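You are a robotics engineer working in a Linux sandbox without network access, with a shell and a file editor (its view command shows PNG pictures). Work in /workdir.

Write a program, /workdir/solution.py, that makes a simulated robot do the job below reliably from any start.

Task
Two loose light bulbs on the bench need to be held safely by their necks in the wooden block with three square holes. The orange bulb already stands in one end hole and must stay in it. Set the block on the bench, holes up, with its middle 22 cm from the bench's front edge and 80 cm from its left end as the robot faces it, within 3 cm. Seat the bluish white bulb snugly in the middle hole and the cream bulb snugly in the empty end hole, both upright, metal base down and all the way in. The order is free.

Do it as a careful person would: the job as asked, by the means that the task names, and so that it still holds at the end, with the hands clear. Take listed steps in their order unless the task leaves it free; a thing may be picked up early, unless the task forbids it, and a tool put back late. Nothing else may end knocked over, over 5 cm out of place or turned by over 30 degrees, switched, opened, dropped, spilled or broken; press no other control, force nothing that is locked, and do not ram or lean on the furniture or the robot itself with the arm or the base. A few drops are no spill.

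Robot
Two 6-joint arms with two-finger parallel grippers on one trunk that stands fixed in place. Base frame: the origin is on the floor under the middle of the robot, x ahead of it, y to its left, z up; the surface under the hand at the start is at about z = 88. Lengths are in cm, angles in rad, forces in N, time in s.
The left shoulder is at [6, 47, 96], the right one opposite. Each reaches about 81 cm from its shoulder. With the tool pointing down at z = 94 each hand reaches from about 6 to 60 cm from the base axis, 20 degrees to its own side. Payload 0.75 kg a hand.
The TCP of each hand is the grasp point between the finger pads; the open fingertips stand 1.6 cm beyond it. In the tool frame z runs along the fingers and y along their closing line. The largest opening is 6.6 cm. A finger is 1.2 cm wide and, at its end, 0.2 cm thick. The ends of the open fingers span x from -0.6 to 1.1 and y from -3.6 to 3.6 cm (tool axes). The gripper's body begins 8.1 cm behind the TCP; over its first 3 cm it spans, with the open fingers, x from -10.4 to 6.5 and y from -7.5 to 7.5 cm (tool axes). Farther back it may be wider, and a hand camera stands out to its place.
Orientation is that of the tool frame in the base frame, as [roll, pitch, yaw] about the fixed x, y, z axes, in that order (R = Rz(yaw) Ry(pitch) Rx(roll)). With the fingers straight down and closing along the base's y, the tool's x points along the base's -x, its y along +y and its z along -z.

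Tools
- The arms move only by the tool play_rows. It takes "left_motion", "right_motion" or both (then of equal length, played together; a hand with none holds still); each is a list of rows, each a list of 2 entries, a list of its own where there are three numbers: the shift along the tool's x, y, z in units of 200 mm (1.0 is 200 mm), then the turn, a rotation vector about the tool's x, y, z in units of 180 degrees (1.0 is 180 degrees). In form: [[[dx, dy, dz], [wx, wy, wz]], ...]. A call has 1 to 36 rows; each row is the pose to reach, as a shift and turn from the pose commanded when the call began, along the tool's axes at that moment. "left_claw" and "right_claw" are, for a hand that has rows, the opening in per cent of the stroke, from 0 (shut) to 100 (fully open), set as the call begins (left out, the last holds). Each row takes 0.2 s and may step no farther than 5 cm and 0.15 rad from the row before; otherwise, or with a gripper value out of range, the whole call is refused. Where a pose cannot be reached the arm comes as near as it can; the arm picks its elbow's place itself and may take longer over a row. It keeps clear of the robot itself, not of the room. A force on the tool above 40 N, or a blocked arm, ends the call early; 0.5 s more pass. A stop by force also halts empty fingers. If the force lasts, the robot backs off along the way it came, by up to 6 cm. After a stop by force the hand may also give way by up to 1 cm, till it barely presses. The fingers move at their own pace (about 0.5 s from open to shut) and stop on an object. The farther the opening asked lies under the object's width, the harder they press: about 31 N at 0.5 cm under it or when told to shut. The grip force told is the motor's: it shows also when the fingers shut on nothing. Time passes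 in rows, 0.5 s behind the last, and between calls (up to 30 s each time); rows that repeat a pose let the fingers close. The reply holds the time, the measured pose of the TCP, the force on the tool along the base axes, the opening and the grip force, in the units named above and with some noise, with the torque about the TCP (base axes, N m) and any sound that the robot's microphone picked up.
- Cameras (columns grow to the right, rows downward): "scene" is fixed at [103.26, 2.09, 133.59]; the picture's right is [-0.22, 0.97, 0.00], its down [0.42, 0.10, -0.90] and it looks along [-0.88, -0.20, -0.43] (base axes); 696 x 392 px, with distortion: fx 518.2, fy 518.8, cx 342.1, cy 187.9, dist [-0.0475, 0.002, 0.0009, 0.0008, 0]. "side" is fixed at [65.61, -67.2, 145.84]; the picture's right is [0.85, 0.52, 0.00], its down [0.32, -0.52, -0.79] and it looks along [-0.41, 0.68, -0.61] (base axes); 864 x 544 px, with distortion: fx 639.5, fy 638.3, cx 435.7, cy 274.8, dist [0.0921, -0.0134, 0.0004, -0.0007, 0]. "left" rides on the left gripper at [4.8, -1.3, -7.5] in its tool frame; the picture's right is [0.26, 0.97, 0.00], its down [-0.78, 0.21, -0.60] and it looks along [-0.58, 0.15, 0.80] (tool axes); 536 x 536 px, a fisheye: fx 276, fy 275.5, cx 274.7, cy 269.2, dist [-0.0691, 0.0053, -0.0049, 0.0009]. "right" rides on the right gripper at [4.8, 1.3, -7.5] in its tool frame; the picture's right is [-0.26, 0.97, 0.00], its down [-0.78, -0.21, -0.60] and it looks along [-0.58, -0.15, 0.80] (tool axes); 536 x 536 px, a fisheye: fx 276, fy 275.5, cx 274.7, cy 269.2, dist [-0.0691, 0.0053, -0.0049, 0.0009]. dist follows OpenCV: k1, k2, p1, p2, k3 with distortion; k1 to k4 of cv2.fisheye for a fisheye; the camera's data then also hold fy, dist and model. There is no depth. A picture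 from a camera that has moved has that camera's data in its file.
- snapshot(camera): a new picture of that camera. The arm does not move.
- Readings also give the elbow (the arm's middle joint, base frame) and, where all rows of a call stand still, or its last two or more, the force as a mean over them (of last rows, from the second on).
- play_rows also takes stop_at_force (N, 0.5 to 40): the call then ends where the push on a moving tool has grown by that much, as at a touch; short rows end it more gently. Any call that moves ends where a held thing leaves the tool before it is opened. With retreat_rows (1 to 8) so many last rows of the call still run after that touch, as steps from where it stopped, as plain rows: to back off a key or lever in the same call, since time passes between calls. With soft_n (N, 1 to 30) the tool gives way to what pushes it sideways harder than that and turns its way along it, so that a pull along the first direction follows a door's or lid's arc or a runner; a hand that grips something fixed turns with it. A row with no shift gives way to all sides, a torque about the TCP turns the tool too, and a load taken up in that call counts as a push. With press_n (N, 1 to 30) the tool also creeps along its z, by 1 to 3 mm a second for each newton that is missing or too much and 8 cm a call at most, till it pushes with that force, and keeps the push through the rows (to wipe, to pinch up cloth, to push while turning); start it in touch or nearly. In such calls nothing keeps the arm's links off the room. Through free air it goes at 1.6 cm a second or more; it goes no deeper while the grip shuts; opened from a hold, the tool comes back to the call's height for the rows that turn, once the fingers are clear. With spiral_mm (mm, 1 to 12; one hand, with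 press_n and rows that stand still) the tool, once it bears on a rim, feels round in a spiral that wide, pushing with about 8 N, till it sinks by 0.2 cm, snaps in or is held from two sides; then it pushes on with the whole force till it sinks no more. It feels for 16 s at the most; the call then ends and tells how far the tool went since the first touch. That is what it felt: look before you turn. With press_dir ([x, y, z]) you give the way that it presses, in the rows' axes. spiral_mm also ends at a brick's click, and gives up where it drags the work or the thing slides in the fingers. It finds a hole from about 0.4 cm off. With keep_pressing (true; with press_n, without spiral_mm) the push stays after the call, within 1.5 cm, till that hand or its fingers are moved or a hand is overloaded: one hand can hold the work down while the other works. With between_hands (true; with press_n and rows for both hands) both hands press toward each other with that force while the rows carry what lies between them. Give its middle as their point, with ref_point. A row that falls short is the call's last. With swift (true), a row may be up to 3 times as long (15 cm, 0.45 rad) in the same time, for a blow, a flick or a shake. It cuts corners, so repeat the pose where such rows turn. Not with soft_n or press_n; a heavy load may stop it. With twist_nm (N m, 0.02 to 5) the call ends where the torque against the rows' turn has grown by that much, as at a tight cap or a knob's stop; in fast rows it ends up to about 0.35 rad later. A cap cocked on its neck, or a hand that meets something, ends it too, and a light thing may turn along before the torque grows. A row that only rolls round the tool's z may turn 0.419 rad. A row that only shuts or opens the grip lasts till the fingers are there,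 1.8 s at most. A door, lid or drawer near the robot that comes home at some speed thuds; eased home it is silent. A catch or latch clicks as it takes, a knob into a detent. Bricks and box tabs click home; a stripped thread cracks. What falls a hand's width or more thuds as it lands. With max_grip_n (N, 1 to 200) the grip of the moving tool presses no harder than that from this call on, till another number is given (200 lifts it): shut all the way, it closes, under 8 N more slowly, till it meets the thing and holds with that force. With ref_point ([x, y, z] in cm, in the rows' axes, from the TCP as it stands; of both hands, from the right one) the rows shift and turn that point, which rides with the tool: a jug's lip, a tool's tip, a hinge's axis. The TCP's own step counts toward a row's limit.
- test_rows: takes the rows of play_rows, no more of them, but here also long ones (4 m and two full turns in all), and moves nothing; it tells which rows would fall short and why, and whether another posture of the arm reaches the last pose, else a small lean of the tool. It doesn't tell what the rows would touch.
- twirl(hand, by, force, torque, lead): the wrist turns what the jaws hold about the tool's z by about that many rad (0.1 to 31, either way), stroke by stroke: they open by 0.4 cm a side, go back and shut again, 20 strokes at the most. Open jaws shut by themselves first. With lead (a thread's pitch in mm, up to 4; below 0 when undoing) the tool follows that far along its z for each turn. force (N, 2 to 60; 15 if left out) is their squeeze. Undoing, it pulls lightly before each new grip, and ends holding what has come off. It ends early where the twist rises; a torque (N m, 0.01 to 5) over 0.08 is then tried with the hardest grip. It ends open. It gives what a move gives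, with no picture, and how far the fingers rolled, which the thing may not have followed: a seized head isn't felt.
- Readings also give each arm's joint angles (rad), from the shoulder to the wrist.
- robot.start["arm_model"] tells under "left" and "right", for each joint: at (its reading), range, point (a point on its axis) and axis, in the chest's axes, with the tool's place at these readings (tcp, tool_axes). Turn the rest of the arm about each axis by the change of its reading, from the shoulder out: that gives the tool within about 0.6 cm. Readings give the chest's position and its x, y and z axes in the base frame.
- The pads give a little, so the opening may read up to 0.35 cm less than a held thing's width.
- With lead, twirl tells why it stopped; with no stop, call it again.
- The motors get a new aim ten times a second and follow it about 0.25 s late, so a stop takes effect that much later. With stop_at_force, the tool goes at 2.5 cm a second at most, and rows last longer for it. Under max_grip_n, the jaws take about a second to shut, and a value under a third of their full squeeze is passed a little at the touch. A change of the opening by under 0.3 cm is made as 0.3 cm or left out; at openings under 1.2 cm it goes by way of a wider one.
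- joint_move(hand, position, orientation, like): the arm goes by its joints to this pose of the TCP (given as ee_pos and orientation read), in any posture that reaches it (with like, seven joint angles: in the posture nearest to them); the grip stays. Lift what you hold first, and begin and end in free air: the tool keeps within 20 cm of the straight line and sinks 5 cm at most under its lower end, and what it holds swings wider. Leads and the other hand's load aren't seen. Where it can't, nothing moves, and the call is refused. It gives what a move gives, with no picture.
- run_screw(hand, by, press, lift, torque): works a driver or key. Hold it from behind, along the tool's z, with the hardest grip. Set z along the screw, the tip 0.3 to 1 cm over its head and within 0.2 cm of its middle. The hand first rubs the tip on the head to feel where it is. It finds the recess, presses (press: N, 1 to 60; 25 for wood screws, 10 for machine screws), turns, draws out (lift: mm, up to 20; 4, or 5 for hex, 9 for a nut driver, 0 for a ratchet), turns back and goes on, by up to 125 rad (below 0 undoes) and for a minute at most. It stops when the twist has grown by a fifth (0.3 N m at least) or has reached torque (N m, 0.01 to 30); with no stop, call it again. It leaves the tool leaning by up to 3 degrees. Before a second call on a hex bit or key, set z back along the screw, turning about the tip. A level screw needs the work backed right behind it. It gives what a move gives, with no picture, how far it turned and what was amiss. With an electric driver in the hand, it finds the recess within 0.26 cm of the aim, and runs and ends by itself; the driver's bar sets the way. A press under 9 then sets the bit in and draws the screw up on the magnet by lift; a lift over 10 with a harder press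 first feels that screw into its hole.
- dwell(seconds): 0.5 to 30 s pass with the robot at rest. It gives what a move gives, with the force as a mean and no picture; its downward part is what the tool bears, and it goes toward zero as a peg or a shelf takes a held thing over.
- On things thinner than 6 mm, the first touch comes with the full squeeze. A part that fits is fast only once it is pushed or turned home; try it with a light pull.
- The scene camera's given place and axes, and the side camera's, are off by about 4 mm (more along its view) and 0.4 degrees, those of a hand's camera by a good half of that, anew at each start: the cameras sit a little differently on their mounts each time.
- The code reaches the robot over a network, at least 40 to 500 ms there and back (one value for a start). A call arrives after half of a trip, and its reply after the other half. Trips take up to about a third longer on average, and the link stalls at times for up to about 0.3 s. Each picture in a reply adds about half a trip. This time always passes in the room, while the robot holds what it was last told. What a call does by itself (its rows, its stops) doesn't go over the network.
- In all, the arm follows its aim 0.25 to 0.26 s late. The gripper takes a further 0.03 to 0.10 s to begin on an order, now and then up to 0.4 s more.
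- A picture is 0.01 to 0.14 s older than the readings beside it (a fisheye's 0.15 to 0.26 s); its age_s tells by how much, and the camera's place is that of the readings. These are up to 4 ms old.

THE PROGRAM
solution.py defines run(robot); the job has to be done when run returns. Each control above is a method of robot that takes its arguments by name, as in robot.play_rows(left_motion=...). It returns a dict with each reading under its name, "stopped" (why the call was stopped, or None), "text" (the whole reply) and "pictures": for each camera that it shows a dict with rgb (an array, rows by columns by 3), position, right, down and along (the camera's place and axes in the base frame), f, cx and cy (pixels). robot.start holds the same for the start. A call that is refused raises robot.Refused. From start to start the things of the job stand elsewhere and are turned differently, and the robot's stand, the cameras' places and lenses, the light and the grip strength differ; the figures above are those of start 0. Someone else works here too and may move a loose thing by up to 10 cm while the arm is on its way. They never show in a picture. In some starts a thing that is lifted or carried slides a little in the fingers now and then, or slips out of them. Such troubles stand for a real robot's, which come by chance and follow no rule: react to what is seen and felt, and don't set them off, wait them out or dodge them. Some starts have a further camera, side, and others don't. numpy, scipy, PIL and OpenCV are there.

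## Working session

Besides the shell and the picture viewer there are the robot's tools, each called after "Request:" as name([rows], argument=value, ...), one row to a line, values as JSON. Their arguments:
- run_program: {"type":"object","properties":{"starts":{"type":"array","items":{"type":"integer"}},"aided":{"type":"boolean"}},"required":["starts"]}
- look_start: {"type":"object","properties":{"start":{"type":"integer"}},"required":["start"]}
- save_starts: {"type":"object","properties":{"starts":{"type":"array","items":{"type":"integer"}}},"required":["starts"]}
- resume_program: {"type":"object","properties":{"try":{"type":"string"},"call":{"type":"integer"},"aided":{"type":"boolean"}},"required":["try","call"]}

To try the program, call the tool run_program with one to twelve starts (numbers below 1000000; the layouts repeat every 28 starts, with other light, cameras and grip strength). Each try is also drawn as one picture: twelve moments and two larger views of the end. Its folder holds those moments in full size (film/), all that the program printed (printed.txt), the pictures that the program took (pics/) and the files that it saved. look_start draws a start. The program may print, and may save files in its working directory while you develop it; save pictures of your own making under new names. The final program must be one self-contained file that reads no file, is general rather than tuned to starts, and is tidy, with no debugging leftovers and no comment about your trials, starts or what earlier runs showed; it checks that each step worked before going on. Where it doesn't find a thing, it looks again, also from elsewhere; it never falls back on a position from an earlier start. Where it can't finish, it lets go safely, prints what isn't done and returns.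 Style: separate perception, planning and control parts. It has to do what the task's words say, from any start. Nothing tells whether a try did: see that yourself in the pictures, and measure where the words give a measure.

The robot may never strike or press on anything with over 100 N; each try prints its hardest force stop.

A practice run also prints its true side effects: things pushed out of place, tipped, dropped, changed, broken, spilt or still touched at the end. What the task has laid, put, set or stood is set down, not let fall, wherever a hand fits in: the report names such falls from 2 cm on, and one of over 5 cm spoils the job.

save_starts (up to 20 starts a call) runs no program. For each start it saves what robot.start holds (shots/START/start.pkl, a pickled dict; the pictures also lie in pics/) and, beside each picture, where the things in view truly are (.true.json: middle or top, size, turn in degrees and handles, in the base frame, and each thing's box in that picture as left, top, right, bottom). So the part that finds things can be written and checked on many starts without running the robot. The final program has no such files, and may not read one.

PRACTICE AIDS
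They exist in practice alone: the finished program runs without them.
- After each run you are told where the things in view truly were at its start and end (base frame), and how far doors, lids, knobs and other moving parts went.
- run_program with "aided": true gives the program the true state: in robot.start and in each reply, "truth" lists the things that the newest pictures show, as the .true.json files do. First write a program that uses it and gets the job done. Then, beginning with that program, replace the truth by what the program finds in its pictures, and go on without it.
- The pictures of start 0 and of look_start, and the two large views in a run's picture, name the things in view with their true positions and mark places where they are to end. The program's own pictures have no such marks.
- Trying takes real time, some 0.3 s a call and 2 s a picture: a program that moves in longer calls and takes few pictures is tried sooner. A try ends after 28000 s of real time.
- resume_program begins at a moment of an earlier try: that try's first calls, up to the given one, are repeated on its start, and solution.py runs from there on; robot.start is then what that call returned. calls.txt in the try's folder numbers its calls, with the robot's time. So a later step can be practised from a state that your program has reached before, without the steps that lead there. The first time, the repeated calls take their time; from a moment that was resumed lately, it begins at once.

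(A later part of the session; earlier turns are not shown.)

Request:
run_program(starts=[28,29,30,31,32,33,34,35,36,37,38,39], aided=true)

```text
start 28: the program ran to its end; ended at 263 s after 144 calls; force stops 0; side effects: none; picture: runs/018_start28/film.png
truly, at the start (base frame, cm): bulb holding block middle [52.4, -17.2, 89.4], turned 90.0 degrees; repair bench top top [63.0, -15.0, 88.0], turned -90.0 degrees; daylight bulb middle [39.7, -0.8, 93.3], turned -15.0 degrees; middle bulb block hole top [52.4, -17.2, 88.5], turned 90.0 degrees; warm white bulb middle [37.6, -27.9, 93.3], turned -86.0 degrees; right bulb block hole top [52.4, -25.2, 88.5], turned 90.0 degrees; penlight cell middle [40.0, 51.0, 88.6], turned 170.0 degrees; remote battery bay spring contact middle [41.6, 58.0, 90.8], slid to -0.0 (shut 0.0, open 0.8); guest room remote middle [44.0, 58.0, 89.2], turned -90.0 degrees; guest room remote power key middle [50.8, 58.0, 89.9], slid to -0.0 (shut 0.0, open 0.3); guest room smoke alarm test key middle [58.5, 45.0, 91.1], slid to -0.0 (shut 0.0, open 0.3); remote tester switch middle [47.2, 67.5, 91.9], turned to -20.0 degrees (shut -20.0, open 20.0); smoke alarm battery bay spring contact middle [63.2, 42.5, 92.1], slid to -0.0 (shut 0.0, open 0.6); guest room smoke alarm middle [62.0, 45.0, 89.9], turned -90.0 degrees; sponge middle [36.0, 69.5, 89.6]; remote tester middle [50.0, 69.0, 89.7], turned -90.0 degrees
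truly, at the end (base frame, cm): bulb holding block middle [47.3, -5.0, 89.4], turned 91.0 degrees; repair bench top top [63.0, -15.0, 88.0], turned -90.0 degrees; daylight bulb middle [47.3, -4.9, 93.8], turned -26.0 degrees; middle bulb block hole top [47.3, -5.0, 88.5], turned 91.0 degrees; warm white bulb middle [47.4, -13.1, 93.8], turned -79.0 degrees; right bulb block hole top [47.5, -13.0, 88.5], turned 91.0 degrees; penlight cell middle [40.0, 51.0, 88.6], turned 170.0 degrees; remote battery bay spring contact middle [41.6, 58.0, 90.8], slid to -0.0 (shut 0.0, open 0.8); guest room remote middle [44.0, 58.0, 89.2], turned -90.0 degrees; guest room remote power key middle [50.8, 58.0, 89.9], slid to -0.0 (shut 0.0, open 0.3); guest room smoke alarm test key middle [58.5, 45.0, 91.1], slid to -0.0 (shut 0.0, open 0.3); remote tester switch middle [47.2, 67.5, 91.9], turned to -20.0 degrees (shut -20.0, open 20.0); smoke alarm battery bay spring contact middle [63.2, 42.5, 92.1], slid to -0.0 (shut 0.0, open 0.6); sponge middle [36.0, 69.5, 89.6]; guest room smoke alarm middle [62.0, 45.0, 89.9], turned -90.0 degrees; voltage test pen switch middle [58.5, 24.9, 89.9], turned to -20.0 degrees (shut -20.0, open 20.0)
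truly, parts that move: remote battery bay spring contact slides from 0 (shut) to 8 (open) mm: -0 at the start, -0 to -0 on the way, -0 at the end; guest room remote power key slides from 0 (shut) to 3 (open) mm: -0 at the start, -0 to -0 on the way, -0 at the end; guest room smoke alarm test key slides from 0 (shut) to 3 (open) mm: -0 at the start, -0 to -0 on the way, -0 at the end; remote tester switch turns from -20 (shut) to 20 (open) degrees: -20 at the start, -20 to -20 on the way, -20 at the end; smoke alarm battery bay spring contact slides from 0 (shut) to 6 (open) mm: -0 at the start, -0 to -0 on the way, -0 at the end; voltage test pen switch turns from -20 (shut) to 20 (open) degrees: -20 at the start, -20 to -20 on the way, -20 at the end; hand tool drawer slides from 0 (shut) to 360 (open) mm: 0 at the start, 0 to 0 on the way, 0 at the end; guest room hair dryer reset key slides from 0 (shut) to 3 (open) mm: -0 at the start, -0 to -0 on the way, -0 at the end
Done: the bulbs are seated and the block is at its place.

start 29: the program ran to its end; ended at 260 s after 136 calls; force stops 0; side effects: none; picture: runs/018_start29/film.png
truly, at the start (base frame, cm): bulb holding block middle [45.8, -7.2, 89.4], turned 90.0 degrees; repair bench top top [63.0, -5.0, 88.0], turned -90.0 degrees; daylight bulb middle [43.0, 21.3, 93.3], turned 131.0 degrees; middle bulb block hole top [45.8, -7.2, 88.5], turned 90.0 degrees; warm white bulb middle [32.8, -24.1, 93.3], turned 81.0 degrees; right bulb block hole top [45.8, -15.2, 88.5], turned 90.0 degrees; amber bulb middle [45.8, 0.8, 93.8], turned 90.0 degrees; cable lug middle [56.5, -16.4, 88.6], turned 99.0 degrees; cable lug middle [61.0, -15.2, 88.6], turned 92.0 degrees; cartridge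 fuse middle [55.5, 10.0, 89.0], turned 78.0 degrees; cartridge fuse middle [56.5, 0.0, 89.0], turned 98.0 degrees; sleeved wire splice middle [62.5, -37.0, 88.3], turned 85.0 degrees; cable lug middle [65.5, -14.0, 88.6], turned 85.0 degrees; battery drawer middle [41.9, -5.0, 75.7], slid to 0.0 (shut 0.0, open 36.0); voltage test pen middle [55.0, 26.3, 88.8], turned -90.0 degrees; voltage test pen switch middle [55.0, 31.2, 89.9], turned to -20.0 degrees (shut -20.0, open 20.0)
truly, at the end (base frame, cm): bulb holding block middle [47.6, 4.9, 89.4], turned 75.0 degrees; repair bench top top [63.0, -5.0, 88.0], turned -90.0 degrees; daylight bulb middle [47.6, 4.8, 93.8], turned -159.0 degrees; middle bulb block hole top [47.6, 4.9, 88.5], turned 75.0 degrees; warm white bulb middle [45.4, -2.8, 93.8], turned 136.0 degrees; right bulb block hole top [45.6, -2.9, 88.5], turned 75.0 degrees; penlight cell middle [40.0, 61.0, 88.6], turned 170.0 degrees; voltage test pen switch middle [55.0, 31.2, 89.9], turned to -20.0 degrees (shut -20.0, open 20.0); remote battery bay spring contact middle [41.6, 68.0, 90.8], slid to -0.0 (shut 0.0, open 0.8); voltage test pen middle [55.0, 26.3, 88.8], turned -90.0 degrees; guest room smoke alarm test key middle [58.5, 55.0, 91.1], slid to -0.0 (shut 0.0, open 0.3); guest room remote middle [44.0, 68.0, 89.2], turned -90.0 degrees; smoke alarm battery bay spring contact middle [63.2, 52.5, 92.1], slid to -0.0 (shut 0.0, open 0.6); sleeved wire splice middle [62.5, -37.0, 88.3], turned 85.0 degrees; amber bulb middle [49.6, 12.6, 93.8], turned 75.0 degrees; guest room remote power key middle [50.8, 68.0, 89.9], slid to -0.0 (shut 0.0, open 0.3)
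truly, parts that move: battery drawer slides from 0 (shut) to 360 (open) mm: 0 at the start, 0 to 0 on the way, 0 at the end; voltage test pen switch turns from -20 (shut) to 20 (open) degrees: -20 at the start, -20 to -20 on the way, -20 at the end; left hinge screw head turns from 0 (shut) to 360 (open) degrees: 0 at the start, 0 to 0 on the way, 0 at the end; left hinge screw slides from 0 (shut) to 16 (open) mm: 0 at the start, 0 to 0 on the way, 0 at the end; guest room hair dryer reset key slides from 0 (shut) to 3 (open) mm: -0 at the start, -0 to -0 on the way, -0 at the end; terminal drawer slides from 0 (shut) to 360 (open) mm: 0 at the start, 0 to 0 on the way, 0 at the end; remote battery bay spring contact slides from 0 (shut) to 8 (open) mm: -0 at the start, -0 to -0 on the way, -0 at the end; hand tool drawer slides from 0 (shut) to 360 (open) mm: 0 at the start, 0 to 0 on the way, 0 at the end
Done: the bulbs are seated and the block is at its place.

start 30: the program ran to its end; ended at 229 s after 140 calls; force stops 0; side effects: none; picture: runs/018_start30/film.png
truly, at the start (base frame, cm): bulb holding block middle [57.5, -14.2, 89.4], turned 90.0 degrees; repair bench top top [68.0, -10.0, 88.0], turned -90.0 degrees; daylight bulb middle [45.9, 3.5, 93.3], turned -44.0 degrees; middle bulb block hole top [57.5, -14.2, 88.5], turned 90.0 degrees; warm white bulb middle [43.2, -31.7, 93.3], turned 21.0 degrees; right bulb block hole top [57.5, -22.2, 88.5], turned 90.0 degrees; amber bulb middle [57.5, -6.2, 93.8], turned 90.0 degrees; battery drawer middle [46.9, -10.0, 75.7], slid to 0.0 (shut 0.0, open 36.0); cartridge fuse middle [66.7, 5.0, 89.0], turned 78.0 degrees; cartridge fuse middle [67.7, -5.0, 89.0], turned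 98.0 degrees
truly, at the end (base frame, cm): bulb holding block middle [52.0, -0.8, 89.4], turned 90.0 degrees; repair bench top top [68.0, -10.0, 88.0], turned -90.0 degrees; daylight bulb middle [51.9, -0.8, 93.8], turned -38.0 degrees; middle bulb block hole top [52.0, -0.8, 88.5], turned 90.0 degrees; warm white bulb middle [52.1, -8.6, 93.8], turned 27.0 degrees; right bulb block hole top [52.0, -8.8, 88.5], turned 90.0 degrees; penlight cell middle [45.0, 56.0, 88.6], turned 170.0 degrees; remote battery bay spring contact middle [46.6, 63.0, 90.8], slid to -0.0 (shut 0.0, open 0.8); guest room remote middle [49.0, 63.0, 89.2], turned -90.0 degrees; guest room smoke alarm test key middle [63.5, 50.0, 91.1], slid to -0.0 (shut 0.0, open 0.3); guest room remote power key middle [55.8, 63.0, 89.9], slid to -0.0 (shut 0.0, open 0.3); sponge middle [41.0, 74.5, 89.6]; smoke alarm battery bay spring contact middle [68.2, 47.5, 92.1], slid to -0.0 (shut 0.0, open 0.6); remote tester switch middle [52.2, 72.5, 91.9], turned to -20.0 degrees (shut -20.0, open 20.0); guest room smoke alarm middle [67.0, 50.0, 89.9], turned -90.0 degrees; sleeved wire splice middle [67.5, -42.0, 88.3], turned 85.0 degrees
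truly, parts that move: battery drawer slides from 0 (shut) to 360 (open) mm: 0 at the start, 0 to 0 on the way, 0 at the end; left hinge screw slides from 0 (shut) to 16 (open) mm: 0 at the start, 0 to 0 on the way, 0 at the end; voltage test pen switch turns from -20 (shut) to 20 (open) degrees: -20 at the start, -20 to -20 on the way, -20 at the end; fuse tester switch turns from -20 (shut) to 20 (open) degrees: -20 at the start, -20 to -20 on the way, -20 at the end; remote battery bay spring contact slides from 0 (shut) to 8 (open) mm: -0 at the start, -0 to -0 on the way, -0 at the end; hand tool drawer slides from 0 (shut) to 360 (open) mm: 0 at the start, 0 to 0 on the way, 0 at the end; guest room remote power key slides from 0 (shut) to 3 (open) mm: -0 at the start, -0 to -0 on the way, -0 at the end; guest room smoke alarm test key slides from 0 (shut) to 3 (open) mm: -0 at the start, -0 to -0 on the way, -0 at the end
Done: the bulbs are seated and the block is at its place.

start 31: the program ran to its end; ended at 215 s after 138 calls; force stops 0; side effects: none; picture: runs/018_start31/film.png
truly, at the start (base frame, cm): bulb holding block middle [50.5, -16.3, 89.4], turned 90.0 degrees; repair bench top top [63.0, -5.0, 88.0], turned -90.0 degrees; daylight bulb middle [35.4, 26.3, 93.3], turned 119.0 degrees; middle bulb block hole top [50.5, -16.3, 88.5], turned 90.0 degrees; warm white bulb middle [31.9, -19.5, 93.3], turned 49.0 degrees; right bulb block hole top [50.5, -24.3, 88.5], turned 90.0 degrees; amber bulb middle [50.5, -8.3, 93.8], turned 90.0 degrees; cable lug middle [63.5, -16.4, 88.6], turned 99.0 degrees; battery drawer middle [41.9, -5.0, 75.7], slid to 0.0 (shut 0.0, open 36.0); sleeved wire splice middle [62.5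, -37.0, 88.3], turned 85.0 degrees; cable lug middle [68.0, -15.2, 88.6], turned 92.0 degrees; cartridge fuse middle [62.5, 10.0, 89.0], turned 78.0 degrees; cartridge fuse middle [63.5, 0.0, 89.0], turned 98.0 degrees; sleeved wire splice middle [67.0, -38.0, 88.3], turned 94.0 degrees; cable lug middle [72.5, -14.0, 88.6], turned 85.0 degrees; voltage test pen middle [62.0, 26.3, 88.8], turned -90.0 degrees
truly, at the end (base frame, cm): bulb holding block middle [47.1, 5.0, 89.4], turned 75.0 degrees; repair bench top top [63.0, -5.0, 88.0], turned -90.0 degrees; daylight bulb middle [47.2, 4.9, 93.8], turned 47.0 degrees; middle bulb block hole top [47.1, 5.0, 88.5], turned 75.0 degrees; warm white bulb middle [45.0, -2.7, 93.8], turned 103.0 degrees; right bulb block hole top [45.0, -2.7, 88.5], turned 75.0 degrees; guest room smoke alarm test key middle [58.5, 55.0, 91.1], slid to -0.0 (shut 0.0, open 0.3); smoke alarm battery bay spring contact middle [63.2, 52.5, 92.1], slid to -0.0 (shut 0.0, open 0.6); amber bulb middle [49.3, 12.7, 93.8], turned 75.0 degrees; sleeved wire splice middle [62.5, -37.0, 88.3], turned 85.0 degrees; voltage test pen switch middle [62.0, 31.2, 89.9], turned to -20.0 degrees (shut -20.0, open 20.0); left hinge screw head middle [29.0, -75.5, 93.5], turned to 0.0 degrees (shut 0.0, open 360.0); dead battery tub middle [54.7, -66.5, 91.8], turned 90.0 degrees; guest room smoke alarm middle [62.0, 55.0, 89.9], turned -90.0 degrees; left hinge screw middle [29.0, -75.5, 92.2], slid to 0.0 (shut 0.0, open 1.6); voltage test pen middle [62.0, 26.3, 88.8], turned -90.0 degrees
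truly, parts that move: battery drawer slides from 0 (shut) to 360 (open) mm: 0 at the start, 0 to 0 on the way, 0 at the end; left hinge screw head turns from 0 (shut) to 360 (open) degrees: 0 at the start, 0 to 0 on the way, 0 at the end; left hinge screw slides from 0 (shut) to 16 (open) mm: 0 at the start, 0 to 0 on the way, 0 at the end; hand tool drawer slides from 0 (shut) to 360 (open) mm: 0 at the start, 0 to 0 on the way, 0 at the end; guest room smoke alarm test key slides from 0 (shut) to 3 (open) mm: -0 at the start, -0 to -0 on the way, -0 at the end; terminal drawer slides from 0 (shut) to 360 (open) mm: 0 at the start, 0 to 0 on the way, 0 at the end; remote battery bay spring contact slides from 0 (shut) to 8 (open) mm: -0 at the start, -0 to -0 on the way, -0 at the end; remote tester switch turns from -20 (shut) to 20 (open) degrees: -20 at the start, -20 to -20 on the way, -20 at the end
Done: the bulbs are seated and the block is at its place.

start 32: the program ran to its end; ended at 319 s after 146 calls; force stops 0; side effects: none; picture: runs/018_start32/film.png
truly, at the start (base frame, cm): bulb holding block middle [43.4, -7.4, 89.4], turned 90.0 degrees; repair bench top top [63.0, 5.0, 88.0], turned -90.0 degrees; daylight bulb middle [38.2, 14.0, 93.3], turned 172.0 degrees; middle bulb block hole top [43.4, -7.4, 88.5], turned 90.0 degrees; warm white bulb middle [33.8, -13.4, 93.3], turned 51.0 degrees; right bulb block hole top [43.4, -15.4, 88.5], turned 90.0 degrees; amber bulb middle [43.4, 0.6, 93.8], turned 90.0 degrees; cartridge fuse middle [54.4, 20.0, 89.0], turned 78.0 degrees; cartridge fuse middle [55.4, 10.0, 89.0], turned 98.0 degrees; cable lug middle [55.4, -6.4, 88.6], turned 99.0 degrees; cable lug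 middle [59.9, -5.2, 88.6], turned 92.0 degrees; battery drawer middle [41.9, 5.0, 75.7], slid to 0.0 (shut 0.0, open 36.0); fuse tester switch middle [62.9, 9.5, 91.5], turned to -20.0 degrees (shut -20.0, open 20.0); voltage test pen middle [53.9, 36.3, 88.8], turned -90.0 degrees; voltage test pen switch middle [53.9, 41.2, 89.9], turned to -20.0 degrees (shut -20.0, open 20.0); sleeved wire splice middle [62.5, -27.0, 88.3], turned 85.0 degrees
truly, at the end (base frame, cm): bulb holding block middle [47.0, 15.3, 89.4], turned 75.0 degrees; repair bench top top [63.0, 5.0, 88.0], turned -90.0 degrees; daylight bulb middle [47.1, 15.2, 93.8], turned 133.0 degrees; middle bulb block hole top [47.0, 15.3, 88.5], turned 75.0 degrees; warm white bulb middle [45.0, 7.7, 93.8], turned -12.0 degrees; right bulb block hole top [44.9, 7.6, 88.5], turned 75.0 degrees; voltage test pen switch middle [53.9, 41.2, 89.9], turned to -20.0 degrees (shut -20.0, open 20.0); amber bulb middle [49.2, 23.0, 93.8], turned 75.0 degrees; left hinge screw head middle [29.0, -65.5, 93.5], turned to 0.0 degrees (shut 0.0, open 360.0); voltage test pen middle [53.9, 36.3, 88.8], turned -90.0 degrees; left hinge screw middle [29.0, -65.5, 92.2], slid to 0.0 (shut 0.0, open 1.6); dead battery tub middle [54.7, -56.5, 91.8], turned 90.0 degrees; middle hinge screw head middle [29.0, -71.0, 93.5], turned to 0.0 degrees (shut 0.0, open 360.0); middle hinge screw middle [29.0, -71.0, 92.2], slid to 0.0 (shut 0.0, open 1.6); penlight cell middle [40.0, 71.0, 88.6], turned 170.0 degrees; cartridge fuse middle [54.4, 20.0, 89.0], turned 78.0 degrees
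truly, parts that move: battery drawer slides from 0 (shut) to 360 (open) mm: 0 at the start, 0 to 0 on the way, 0 at the end; fuse tester switch turns from -20 (shut) to 20 (open) degrees: -20 at the start, -20 to -20 on the way, -20 at the end; voltage test pen switch turns from -20 (shut) to 20 (open) degrees: -20 at the start, -20 to -20 on the way, -20 at the end; left hinge screw head turns from 0 (shut) to 360 (open) degrees: 0 at the start, 0 to 0 on the way, 0 at the end; left hinge screw slides from 0 (shut) to 16 (open) mm: 0 at the start, 0 to 0 on the way, 0 at the end; middle hinge screw head turns from 0 (shut) to 360 (open) degrees: 0 at the start, 0 to 0 on the way, 0 at the end; middle hinge screw slides from 0 (shut) to 16 (open) mm: 0 at the start, 0 to 0 on the way, 0 at the end; terminal drawer slides from 0 (shut) to 360 (open) mm: 0 at the start, 0 to 0 on the way, 0 at the end
Planning anew: not seen where expected: bluish.
Done: the bulbs are seated and the block is at its place.

start 33: the program ran to its end; ended at 314 s after 181 calls; force stops 0; side effects: none; picture: runs/018_start33/film.png
truly, at the start (base frame, cm): bulb holding block middle [48.8, -20.8, 89.4], turned 90.0 degrees; repair bench top top [63.0, -15.0, 88.0], turned -90.0 degrees; daylight bulb middle [42.4, 10.8, 93.3], turned -9.0 degrees; middle bulb block hole top [48.8, -20.8, 88.5], turned 90.0 degrees; warm white bulb middle [34.6, -27.5, 93.3], turned -18.0 degrees; right bulb block hole top [48.8, -28.8, 88.5], turned 90.0 degrees; amber bulb middle [48.8, -12.8, 93.8], turned 90.0 degrees; cartridge fuse middle [59.0, 2.9, 89.0], turned 78.0 degrees; cartridge fuse middle [60.0, -7.1, 89.0], turned 98.0 degrees; battery drawer middle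 [41.9, -15.0, 75.7], slid to 0.0 (shut 0.0, open 36.0); voltage test pen middle [58.5, 19.2, 88.8], turned -90.0 degrees; voltage test pen switch middle [58.5, 24.1, 89.9], turned to -20.0 degrees (shut -20.0, open 20.0); fuse tester switch middle [67.5, -7.6, 91.5], turned to -20.0 degrees (shut -20.0, open 20.0); cable lug middle [60.0, -23.5, 88.6], turned 99.0 degrees
truly, at the end (base frame, cm): bulb holding block middle [47.4, -6.2, 89.4], turned 89.0 degrees; repair bench top top [63.0, -15.0, 88.0], turned -90.0 degrees; daylight bulb middle [47.4, -6.0, 93.8], turned -155.0 degrees; middle bulb block hole top [47.4, -6.2, 88.5], turned 89.0 degrees; warm white bulb middle [47.3, -14.0, 93.8], turned 25.0 degrees; right bulb block hole top [47.3, -14.2, 88.5], turned 89.0 degrees; penlight cell middle [40.0, 51.0, 88.6], turned 170.0 degrees; remote battery bay spring contact middle [41.6, 58.0, 90.8], slid to -0.0 (shut 0.0, open 0.8); guest room remote middle [44.0, 58.0, 89.2], turned -90.0 degrees; guest room remote power key middle [50.8, 58.0, 89.9], slid to -0.0 (shut 0.0, open 0.3); guest room smoke alarm test key middle [58.5, 45.0, 91.1], slid to -0.0 (shut 0.0, open 0.3); remote tester switch middle [47.2, 67.5, 91.9], turned to -20.0 degrees (shut -20.0, open 20.0); sponge middle [36.0, 69.5, 89.6]; smoke alarm battery bay spring contact middle [63.2, 42.5, 92.1], slid to -0.0 (shut 0.0, open 0.6); guest room smoke alarm middle [62.0, 45.0, 89.9], turned -90.0 degrees; sleeved wire splice middle [62.5, -47.0, 88.3], turned 85.0 degrees
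truly, parts that move: battery drawer slides from 0 (shut) to 360 (open) mm: 0 at the start, 0 to 0 on the way, 0 at the end; voltage test pen switch turns from -20 (shut) to 20 (open) degrees: -20 at the start, -20 to -20 on the way, -20 at the end; fuse tester switch turns from -20 (shut) to 20 (open) degrees: -20 at the start, -20 to -20 on the way, -20 at the end; guest room smoke alarm test key slides from 0 (shut) to 3 (open) mm: -0 at the start, -0 to -0 on the way, -0 at the end; smoke alarm battery bay spring contact slides from 0 (shut) to 6 (open) mm: -0 at the start, -0 to -0 on the way, -0 at the end; guest room hair dryer reset key slides from 0 (shut) to 3 (open) mm: -0 at the start, -0 to -0 on the way, -0 at the end; remote battery bay spring contact slides from 0 (shut) to 8 (open) mm: -0 at the start, -0 to -0 on the way, -0 at the end; guest room remote power key slides from 0 (shut) to 3 (open) mm: -0 at the start, -0 to -0 on the way, -0 at the end
Planning anew: a move was stopped (stopped in row 9 (right hand): the held thing left the tool; the commanded pose is now the measured one).
Planning anew: the bulb has slid in the fingers.
Done: the bulbs are seated and the block is at its place.

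start 34: the program ran to its end; ended at 320 s after 184 calls; force stops 0; side effects: none; picture: runs/018_start34/film.png
truly, at the start (base frame, cm): bulb holding block middle [56.4, -25.5, 89.4], turned 90.0 degrees; repair bench top top [68.0, -15.0, 88.0], turned -90.0 degrees; daylight bulb middle [52.6, 16.3, 93.3], turned -157.0 degrees; middle bulb block hole top [56.4, -25.5, 88.5], turned 90.0 degrees; warm white bulb middle [44.5, -27.5, 93.3], turned 55.0 degrees; right bulb block hole top [56.4, -33.5, 88.5], turned 90.0 degrees; amber bulb middle [56.4, -17.5, 93.8], turned 90.0 degrees; battery drawer middle [46.9, -15.0, 75.7], slid to 0.0 (shut 0.0, open 36.0); cable lug middle [69.4, -26.4, 88.6], turned 99.0 degrees; cartridge fuse middle [68.4, 0.0, 89.0], turned 78.0 degrees
truly, at the end (base frame, cm): bulb holding block middle [52.1, -4.8, 89.4], turned 91.0 degrees; repair bench top top [68.0, -15.0, 88.0], turned -90.0 degrees; daylight bulb middle [52.3, -4.9, 93.8], turned -132.0 degrees; middle bulb block hole top [52.1, -4.8, 88.5], turned 91.0 degrees; warm white bulb middle [52.3, -12.9, 93.8], turned 67.0 degrees; right bulb block hole top [52.3, -12.8, 88.5], turned 91.0 degrees; penlight cell middle [45.0, 51.0, 88.6], turned 170.0 degrees; remote battery bay spring contact middle [46.6, 58.0, 90.8], slid to -0.0 (shut 0.0, open 0.8); guest room remote middle [49.0, 58.0, 89.2], turned -90.0 degrees; guest room remote power key middle [55.8, 58.0, 89.9], slid to -0.0 (shut 0.0, open 0.3); sponge middle [41.0, 69.5, 89.6]; guest room smoke alarm test key middle [63.5, 45.0, 91.1], slid to -0.0 (shut 0.0, open 0.3); remote tester switch middle [52.2, 67.5, 91.9], turned to -20.0 degrees (shut -20.0, open 20.0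); smoke alarm battery bay spring contact middle [68.2, 42.5, 92.1], slid to -0.0 (shut 0.0, open 0.6); guest room smoke alarm middle [67.0, 45.0, 89.9], turned -90.0 degrees; remote tester middle [55.0, 69.0, 89.7], turned -90.0 degrees
truly, parts that move: battery drawer slides from 0 (shut) to 360 (open) mm: 0 at the start, 0 to 0 on the way, 0 at the end; voltage test pen switch turns from -20 (shut) to 20 (open) degrees: -20 at the start, -20 to -20 on the way, -20 at the end; guest room smoke alarm test key slides from 0 (shut) to 3 (open) mm: -0 at the start, -0 to -0 on the way, -0 at the end; guest room hair dryer reset key slides from 0 (shut) to 3 (open) mm: -0 at the start, -0 to -0 on the way, -0 at the end; smoke alarm battery bay spring contact slides from 0 (shut) to 6 (open) mm: -0 at the start, -0 to -0 on the way, -0 at the end; hand tool drawer slides from 0 (shut) to 360 (open) mm: 0 at the start, 0 to 0 on the way, 0 at the end; remote battery bay spring contact slides from 0 (shut) to 8 (open) mm: -0 at the start, -0 to -0 on the way, -0 at the end; guest room remote power key slides from 0 (shut) to 3 (open) mm: -0 at the start, -0 to -0 on the way, -0 at the end
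Done: the bulbs are seated and the block is at its place.

start 35: the program ran to its end; ended at 275 s after 141 calls; force stops 0; side effects: none; picture: runs/018_start35/film.png
truly, at the start (base frame, cm): bulb holding block middle [60.2, -22.6, 89.4], turned 90.0 degrees; repair bench top top [68.0, -5.0, 88.0], turned -90.0 degrees; daylight bulb middle [41.5, 7.7, 93.3], turned -79.0 degrees; middle bulb block hole top [60.2, -22.6, 88.5], turned 90.0 degrees; warm white bulb middle [44.4, -29.7, 93.3], turned -140.0 degrees; right bulb block hole top [60.2, -30.6, 88.5], turned 90.0 degrees; amber bulb middle [60.2, -14.6, 93.8], turned 90.0 degrees; sleeved wire splice middle [67.5, -37.0, 88.3], turned 85.0 degrees; battery drawer middle [46.9, -5.0, 75.7], slid to 0.0 (shut 0.0, open 36.0); sleeved wire splice middle [72.0, -38.0, 88.3], turned 94.0 degrees; dead battery tub middle [59.7, -66.5, 91.8], turned 90.0 degrees; terminal drawer middle [46.9, -61.0, 75.7], slid to 0.0 (shut 0.0, open 36.0); left hinge screw head middle [34.0, -75.5, 93.5], turned to 0.0 degrees (shut 0.0, open 360.0); left hinge screw middle [34.0, -75.5, 92.2], slid to 0.0 (shut 0.0, open 1.6); cable lug middle [68.6, -16.4, 88.6], turned 99.0 degrees; cartridge fuse middle [67.6, 10.0, 89.0], turned 78.0 degrees
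truly, at the end (base frame, cm): bulb holding block middle [52.4, 4.9, 89.4], turned 89.0 degrees; repair bench top top [68.0, -5.0, 88.0], turned -90.0 degrees; daylight bulb middle [52.4, 4.9, 93.8], turned -92.0 degrees; middle bulb block hole top [52.4, 4.9, 88.5], turned 89.0 degrees; warm white bulb middle [52.4, -3.2, 93.8], turned -136.0 degrees; right bulb block hole top [52.2, -3.1, 88.5], turned 89.0 degrees; penlight cell middle [45.0, 61.0, 88.6], turned 170.0 degrees; remote battery bay spring contact middle [46.6, 68.0, 90.8], slid to -0.0 (shut 0.0, open 0.8); guest room remote middle [49.0, 68.0, 89.2], turned -90.0 degrees; left hinge screw head middle [34.0, -75.5, 93.5], turned to 0.0 degrees (shut 0.0, open 360.0); amber bulb middle [52.5, 12.9, 93.8], turned 89.0 degrees; left hinge screw middle [34.0, -75.5, 92.2], slid to 0.0 (shut 0.0, open 1.6); guest room smoke alarm test key middle [63.5, 55.0, 91.1], slid to -0.0 (shut 0.0, open 0.3); guest room remote power key middle [55.8, 68.0, 89.9], slid to -0.0 (shut 0.0, open 0.3); dead battery tub middle [59.7, -66.5, 91.8], turned 90.0 degrees; sleeved wire splice middle [67.5, -37.0, 88.3], turned 85.0 degrees
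truly, parts that move: battery drawer slides from 0 (shut) to 360 (open) mm: 0 at the start, 0 to 0 on the way, 0 at the end; terminal drawer slides from 0 (shut) to 360 (open) mm: 0 at the start, 0 to 0 on the way, 0 at the end; left hinge screw head turns from 0 (shut) to 360 (open) degrees: 0 at the start, 0 to 0 on the way, 0 at the end; left hinge screw slides from 0 (shut) to 16 (open) mm: 0 at the start, 0 to 0 on the way, 0 at the end; middle hinge screw head turns from 0 (shut) to 360 (open) degrees: 0 at the start, 0 to 0 on the way, 0 at the end; middle hinge screw slides from 0 (shut) to 16 (open) mm: 0 at the start, 0 to 0 on the way, 0 at the end; voltage test pen switch turns from -20 (shut) to 20 (open) degrees: -20 at the start, -20 to -20 on the way, -20 at the end; hand tool drawer slides from 0 (shut) to 360 (open) mm: 0 at the start, 0 to 0 on the way, 0 at the end
Done: the bulbs are seated and the block is at its place.

start 36: the program ran to its end; ended at 217 s after 138 calls; force stops 0; side effects: bulb day is still touched; picture: runs/018_start36/film.png
truly, at the start (base frame, cm): bulb holding block middle [50.6, -15.0, 89.4], turned 90.0 degrees; repair bench top top [68.0, -15.0, 88.0], turned -90.0 degrees; daylight bulb middle [41.7, -1.4, 93.3], turned -7.0 degrees; middle bulb block hole top [50.6, -15.0, 88.5], turned 90.0 degrees; warm white bulb middle [48.8, -33.3, 93.3], turned -109.0 degrees; right bulb block hole top [50.6, -23.0, 88.5], turned 90.0 degrees; penlight cell middle [45.0, 51.0, 88.6], turned 170.0 degrees; remote battery bay spring contact middle [46.6, 58.0, 90.8], slid to -0.0 (shut 0.0, open 0.8); amber bulb middle [50.6, -7.0, 93.8], turned 90.0 degrees; guest room remote middle [49.0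, 58.0, 89.2], turned -90.0 degrees; sponge middle [41.0, 69.5, 89.6]; guest room remote power key middle [55.8, 58.0, 89.9], slid to -0.0 (shut 0.0, open 0.3); guest room smoke alarm test key middle [63.5, 45.0, 91.1], slid to -0.0 (shut 0.0, open 0.3); remote tester middle [55.0, 69.0, 89.7], turned -90.0 degrees; hand tool drawer middle [46.9, 41.0, 75.7], slid to 0.0 (shut 0.0, open 36.0); battery drawer middle [46.9, -15.0, 75.7], slid to 0.0 (shut 0.0, open 36.0)
truly, at the end (base frame, cm): bulb holding block middle [52.1, -4.9, 89.4], turned 90.0 degrees; repair bench top top [68.0, -15.0, 88.0], turned -90.0 degrees; daylight bulb middle [52.0, -4.9, 97.4], turned -92.0 degrees; middle bulb block hole top [52.1, -4.9, 88.5], turned 90.0 degrees; warm white bulb middle [48.8, -33.3, 93.3], turned -109.0 degrees; right bulb block hole top [52.1, -12.9, 88.5], turned 90.0 degrees; amber bulb middle [52.0, 3.1, 93.8], turned 90.0 degrees; cartridge fuse middle [61.7, 0.0, 89.0], turned 78.0 degrees; cartridge fuse middle [62.7, -10.0, 89.0], turned 98.0 degrees; fuse tester switch middle [70.2, -10.5, 91.5], turned to -20.0 degrees (shut -20.0, open 20.0); fuse tester middle [72.7, -6.0, 90.0], turned -90.0 degrees; fuse tester clips spring contact middle [74.7, -9.9, 92.3], slid to -0.0 (shut 0.0, open 0.7); voltage test pen middle [61.2, 16.3, 88.8], turned -90.0 degrees; cable lug middle [62.7, -26.4, 88.6], turned 99.0 degrees; penlight cell middle [45.0, 51.0, 88.6], turned 170.0 degrees; cable lug middle [67.2, -25.2, 88.6], turned 92.0 degrees
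truly, parts that move: remote battery bay spring contact slides from 0 (shut) to 8 (open) mm: -0 at the start, -0 to -0 on the way, -0 at the end; guest room remote power key slides from 0 (shut) to 3 (open) mm: -0 at the start, -0 to -0 on the way, -0 at the end; guest room smoke alarm test key slides from 0 (shut) to 3 (open) mm: -0 at the start, -0 to -0 on the way, -0 at the end; hand tool drawer slides from 0 (shut) to 360 (open) mm: 0 at the start, 0 to 0 on the way, 0 at the end; battery drawer slides from 0 (shut) to 360 (open) mm: 0 at the start, 0 to 0 on the way, 0 at the end; voltage test pen switch turns from -20 (shut) to 20 (open) degrees: -20 at the start, -20 to -20 on the way, -20 at the end; fuse tester switch turns from -20 (shut) to 20 (open) degrees: -20 at the start, -20 to -20 on the way, -20 at the end; remote tester switch turns from -20 (shut) to 20 (open) degrees: -20 at the start, -20 to -20 on the way, -20 at the end
Planning anew: not seen where expected: bluish.
Planning anew: not seen where expected: block.
Planning anew: not seen where expected: block.
Planning anew: not seen where expected: block.
Planning anew: not seen where expected: block.
Planning anew: not seen where expected: block.
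Planning anew: not seen where expected: block.
ile "solution.py", line 2080, in g
    r = f(self, *a, **k)
  File "solution.py", line 1995, in give_up
    self.put_aside()
    ~~~~~~~~~~~~~~^^
  File "solution.py", line 2080, in g
    r = f(self, *a, **k)
  File "solution.py", line 1911, in put_aside
    steps = Planner(self.arms, self.goal, 0).plan(self.world.things, self.world.grip, only_put_aside=True)
  File "solution.py", line 2081, in g
    if after: after(self, r, time.process_time() - t, *a, **k)
              ~~~~~^^^^^^^^^^^^^^^^^^^^^^^^^^^^^^^^^^^^^^^^^^^
TypeError: <lambda>() got an unexpected keyword argument 'only_put_aside'

start 37: the program ran to its end; ended at 269 s after 146 calls; force stops 0; side effects: none; picture: runs/018_start37/film.png
truly, at the start (base frame, cm): bulb holding block middle [41.8, -14.9, 89.4], turned 90.0 degrees; repair bench top top [63.0, -15.0, 88.0], turned -90.0 degrees; daylight bulb middle [31.6, 5.9, 93.3], turned -10.0 degrees; middle bulb block hole top [41.8, -14.9, 88.5], turned 90.0 degrees; warm white bulb middle [27.6, -27.1, 93.3], turned -154.0 degrees; right bulb block hole top [41.8, -22.9, 88.5], turned 90.0 degrees; amber bulb middle [41.8, -6.9, 93.8], turned 90.0 degrees; cartridge fuse middle [53.3, 0.0, 89.0], turned 78.0 degrees; cartridge fuse middle [54.3, -10.0, 89.0], turned 98.0 degrees; voltage test pen middle [52.8, 16.3, 88.8], turned -90.0 degrees; voltage test pen switch middle [52.8, 21.2, 89.9], turned to -20.0 degrees (shut -20.0, open 20.0); cable lug middle [54.3, -26.4, 88.6], turned 99.0 degrees; battery drawer middle [41.9, -15.0, 75.7], slid to 0.0 (shut 0.0, open 36.0); fuse tester switch middle [61.8, -10.5, 91.5], turned to -20.0 degrees (shut -20.0, open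 20.0); fuse tester middle [64.3, -6.0, 90.0], turned -90.0 degrees; cable lug middle [58.8, -25.2, 88.6], turned 92.0 degrees
truly, at the end (base frame, cm): bulb holding block middle [47.3, -4.6, 89.4], turned 90.0 degrees; repair bench top top [63.0, -15.0, 88.0], turned -90.0 degrees; daylight bulb middle [47.3, -4.7, 93.8], turned 148.0 degrees; middle bulb block hole top [47.3, -4.6, 88.5], turned 90.0 degrees; warm white bulb middle [47.3, -12.7, 93.8], turned -160.0 degrees; right bulb block hole top [47.3, -12.6, 88.5], turned 90.0 degrees; penlight cell middle [40.0, 51.0, 88.6], turned 170.0 degrees; remote battery bay spring contact middle [41.6, 58.0, 90.8], slid to -0.0 (shut 0.0, open 0.8); guest room remote middle [44.0, 58.0, 89.2], turned -90.0 degrees; guest room remote power key middle [50.8, 58.0, 89.9], slid to -0.0 (shut 0.0, open 0.3); guest room smoke alarm test key middle [58.5, 45.0, 91.1], slid to -0.0 (shut 0.0, open 0.3); remote tester switch middle [47.2, 67.5, 91.9], turned to -20.0 degrees (shut -20.0, open 20.0); cable lug middle [54.3, -26.4, 88.6], turned 99.0 degrees; sponge middle [36.0, 69.5, 89.6]; smoke alarm battery bay spring contact middle [63.2, 42.5, 92.1], slid to -0.0 (shut 0.0, open 0.6); voltage test pen switch middle [52.8, 21.2, 89.9], turned to -20.0 degrees (shut -20.0, open 20.0)
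truly, parts that move: voltage test pen switch turns from -20 (shut) to 20 (open) degrees: -20 at the start, -20 to -20 on the way, -20 at the end; battery drawer slides from 0 (shut) to 360 (open) mm: 0 at the start, 0 to 0 on the way, 0 at the end; fuse tester switch turns from -20 (shut) to 20 (open) degrees: -20 at the start, -20 to -20 on the way, -20 at the end; remote battery bay spring contact slides from 0 (shut) to 8 (open) mm: -0 at the start, -0 to -0 on the way, -0 at the end; guest room remote power key slides from 0 (shut) to 3 (open) mm: -0 at the start, -0 to -0 on the way, -0 at the end; remote tester switch turns from -20 (shut) to 20 (open) degrees: -20 at the start, -20 to -20 on the way, -20 at the end; hand tool drawer slides from 0 (shut) to 360 (open) mm: 0 at the start, 0 to 0 on the way, 0 at the end; guest room smoke alarm test key slides from 0 (shut) to 3 (open) mm: -0 at the start, -0 to -0 on the way, -0 at the end
Done: the bulbs are seated and the block is at its place.

start 38: the program ran to its end; ended at 274 s after 137 calls; force stops 0; side effects: none; picture: runs/018_start38/film.png
truly, at the start (base frame, cm): bulb holding block middle [54.3, -17.6, 89.4], turned 90.0 degrees; repair bench top top [68.0, -10.0, 88.0], turned -90.0 degrees; daylight bulb middle [44.5, 14.3, 93.3], turned 8.0 degrees; middle bulb block hole top [54.3, -17.6, 88.5], turned 90.0 degrees; warm white bulb middle [40.9, -26.5, 93.3], turned 51.0 degrees; right bulb block hole top [54.3, -25.6, 88.5], turned 90.0 degrees; amber bulb middle [54.3, -9.6, 93.8], turned 90.0 degrees; sleeved wire splice middle [67.5, -42.0, 88.3], turned 85.0 degrees; cable lug middle [68.2, -21.4, 88.6], turned 99.0 degrees; sleeved wire splice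 middle [72.0, -43.0, 88.3], turned 94.0 degrees; cable lug middle [72.7, -20.2, 88.6], turned 92.0 degrees; battery drawer middle [46.9, -10.0, 75.7], slid to 0.0 (shut 0.0, open 36.0); cartridge fuse middle [68.2, -5.0, 89.0], turned 98.0 degrees; cable lug middle [77.2, -19.0, 88.6], turned 85.0 degrees; cartridge fuse middle [67.2, 5.0, 89.0], turned 78.0 degrees
truly, at the end (base frame, cm): bulb holding block middle [52.0, -0.2, 89.4], turned 76.0 degrees; repair bench top top [68.0, -10.0, 88.0], turned -90.0 degrees; daylight bulb middle [52.1, -0.3, 93.8], turned -28.0 degrees; middle bulb block hole top [52.0, -0.2, 88.5], turned 76.0 degrees; warm white bulb middle [50.1, -8.0, 93.8], turned 61.0 degrees; right bulb block hole top [50.1, -8.0, 88.5], turned 76.0 degrees; penlight cell middle [45.0, 56.0, 88.6], turned 170.0 degrees; remote battery bay spring contact middle [46.6, 63.0, 90.8], slid to -0.0 (shut 0.0, open 0.8); guest room remote middle [49.0, 63.0, 89.2], turned -90.0 degrees; guest room smoke alarm test key middle [63.5, 50.0, 91.1], slid to -0.0 (shut 0.0, open 0.3); guest room remote power key middle [55.8, 63.0, 89.9], slid to -0.0 (shut 0.0, open 0.3); sponge middle [41.0, 74.5, 89.6]; smoke alarm battery bay spring contact middle [68.2, 47.5, 92.1], slid to -0.0 (shut 0.0, open 0.6); remote tester switch middle [52.2, 72.5, 91.9], turned to -20.0 degrees (shut -20.0, open 20.0); guest room smoke alarm middle [67.0, 50.0, 89.9], turned -90.0 degrees; sleeved wire splice middle [67.5, -42.0, 88.3], turned 85.0 degrees
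truly, parts that move: battery drawer slides from 0 (shut) to 360 (open) mm: 0 at the start, 0 to 0 on the way, 0 at the end; left hinge screw head turns from 0 (shut) to 360 (open) degrees: 0 at the start, 0 to 0 on the way, 0 at the end; left hinge screw slides from 0 (shut) to 16 (open) mm: 0 at the start, 0 to 0 on the way, 0 at the end; voltage test pen switch turns from -20 (shut) to 20 (open) degrees: -20 at the start, -20 to -20 on the way, -20 at the end; hand tool drawer slides from 0 (shut) to 360 (open) mm: 0 at the start, 0 to 0 on the way, 0 at the end; guest room hair dryer reset key slides from 0 (shut) to 3 (open) mm: -0 at the start, -0 to -0 on the way, -0 at the end; guest room smoke alarm test key slides from 0 (shut) to 3 (open) mm: -0 at the start, -0 to -0 on the way, -0 at the end; remote battery bay spring contact slides from 0 (shut) to 8 (open) mm: -0 at the start, -0 to -0 on the way, -0 at the end
Done: the bulbs are seated and the block is at its place.

start 39: the program ran to its end; ended at 385 s after 183 calls; force stops 0; side effects: none; picture: runs/018_start39/film.png
truly, at the start (base frame, cm): bulb holding block middle [59.8, -11.3, 89.4], turned 90.0 degrees; repair bench top top [73.0, -10.0, 88.0], turned -90.0 degrees; daylight bulb middle [42.2, 17.4, 93.3], turned 108.0 degrees; middle bulb block hole top [59.8, -11.3, 88.5], turned 90.0 degrees; warm white bulb middle [49.5, -17.1, 93.3], turned -174.0 degrees; right bulb block hole top [59.8, -19.3, 88.5], turned 90.0 degrees; amber bulb middle [59.8, -3.3, 93.8], turned 90.0 degrees; battery drawer middle [51.9, -10.0, 75.7], slid to 0.0 (shut 0.0, open 36.0); cable lug middle [67.2, -21.4, 88.6], turned 99.0 degrees; cartridge fuse middle [67.2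, -5.0, 89.0], turned 98.0 degrees; cartridge fuse middle [66.2, 5.0, 89.0], turned 78.0 degrees
truly, at the end (base frame, cm): bulb holding block middle [57.0, -0.2, 89.4], turned 75.0 degrees; daylight bulb middle [57.1, -0.3, 93.8], turned -64.0 degrees; middle bulb block hole top [57.0, -0.2, 88.5], turned 75.0 degrees; warm white bulb middle [55.0, -7.9, 93.8], turned 178.0 degrees; right bulb block hole top [54.9, -8.0, 88.5], turned 75.0 degrees; hand tool drawer middle [51.9, 46.0, 75.7], slid to 0.0 (shut 0.0, open 36.0); voltage test pen switch middle [65.7, 26.2, 89.9], turned to -20.0 degrees (shut -20.0, open 20.0); left hinge screw head middle [39.0, -80.5, 93.5], turned to 0.0 degrees (shut 0.0, open 360.0); left hinge screw middle [39.0, -80.5, 92.2], slid to 0.0 (shut 0.0, open 1.6); voltage test pen middle [65.7, 21.3, 88.8], turned -90.0 degrees
truly, parts that move: battery drawer slides from 0 (shut) to 360 (open) mm: 0 at the start, 0 to 0 on the way, 0 at the end; left hinge screw slides from 0 (shut) to 16 (open) mm: 0 at the start, 0 to 0 on the way, 0 at the end; voltage test pen switch turns from -20 (shut) to 20 (open) degrees: -20 at the start, -20 to -20 on the way, -20 at the end; hand tool drawer slides from 0 (shut) to 360 (open) mm: 0 at the start, 0 to 0 on the way, 0 at the end; remote battery bay spring contact slides from 0 (shut) to 8 (open) mm: -0 at the start, -0 to -0 on the way, -0 at the end; remote tester switch turns from -20 (shut) to 20 (open) degrees: -20 at the start, -20 to -20 on the way, -20 at the end; guest room remote power key slides from 0 (shut) to 3 (open) mm: -0 at the start, -0 to -0 on the way, -0 at the end; fuse tester switch turns from -20 (shut) to 20 (open) degrees: -20 at the start, -20 to -20 on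 the way, -20 at the end
Planning anew: not seen where expected: bluish.
Planning anew: the bulb has slid in the fingers.
Done: the bulbs are seated and the block is at its place.
```

```bash
cd /workdir && python3 summ.py '018_*'
```

```text
018_start28 t0 goal[0.3, 0.0] yaw91 z[93.8, 93.8, 93.8] hi[5, 4] LPLPDC
018_start29 t0 goal[0.6, -0.1] yaw75 z[93.8, 93.8, 93.8] hi[4, 4] DLPLPC
018_start30 t0 goal[0.0, -0.8] yaw90 z[93.8, 93.8, 93.8] hi[4, 4] LPLPDC
018_start31 t0 goal[0.1, 0.0] yaw75 z[93.8, 93.8, 93.8] hi[4, 4] DLPLPC
018_start32 t0 goal[0.0, 0.3] yaw75 z[93.8, 93.8, 93.8] hi[4, 4] LPDL!LPC
      98 T not seen where expected: bluish
018_start33 t0 goal[0.4, -1.2] yaw89 z[93.8, 93.8, 93.8] hi[5, 5] DLP!LP!PLPC
      61 T a move was stopped (stopped in row 9 (right hand): the held thing left the tool; the commanded pose is now the
      89 T the bulb has slid in the fingers
018_start34 t0 goal[0.1, 0.2] yaw91 z[93.8, 93.8, 93.8] hi[4, 4] LPLPLPDC
018_start35 t0 goal[0.4, -0.1] yaw89 z[93.8, 93.8, 93.8] hi[5, 4] LPLPDC
018_start36 t0 goal[0.1, 0.1] yaw90 z[97.4, 93.3, 93.8] hi[4, 0] L!DLP!P!P!P!P!P!GA
      26 T not seen where expected: bluish
      82 T not seen where expected: block
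      92 T not seen where expected: block
      102 T not seen where expected: block
      113 T not seen where expected: block
      124 T not seen where expected: block
      134 T not seen where expected: block
      138 T (most recent call last):
018_start37 t0 goal[0.3, 0.4] yaw90 z[93.8, 93.8, 93.8] hi[4, 4] LPDLPC
018_start38 t0 goal[0.0, -0.2] yaw76 z[93.8, 93.8, 93.8] hi[4, 4] LPDLPC
018_start39 t0 goal[0.0, -0.2] yaw75 z[93.8, 93.8, 93.8] hi[4, 4] LPDL!LP!PLPC
      92 T not seen where expected: bluish
      116 T the bulb has slid in the fingers
```

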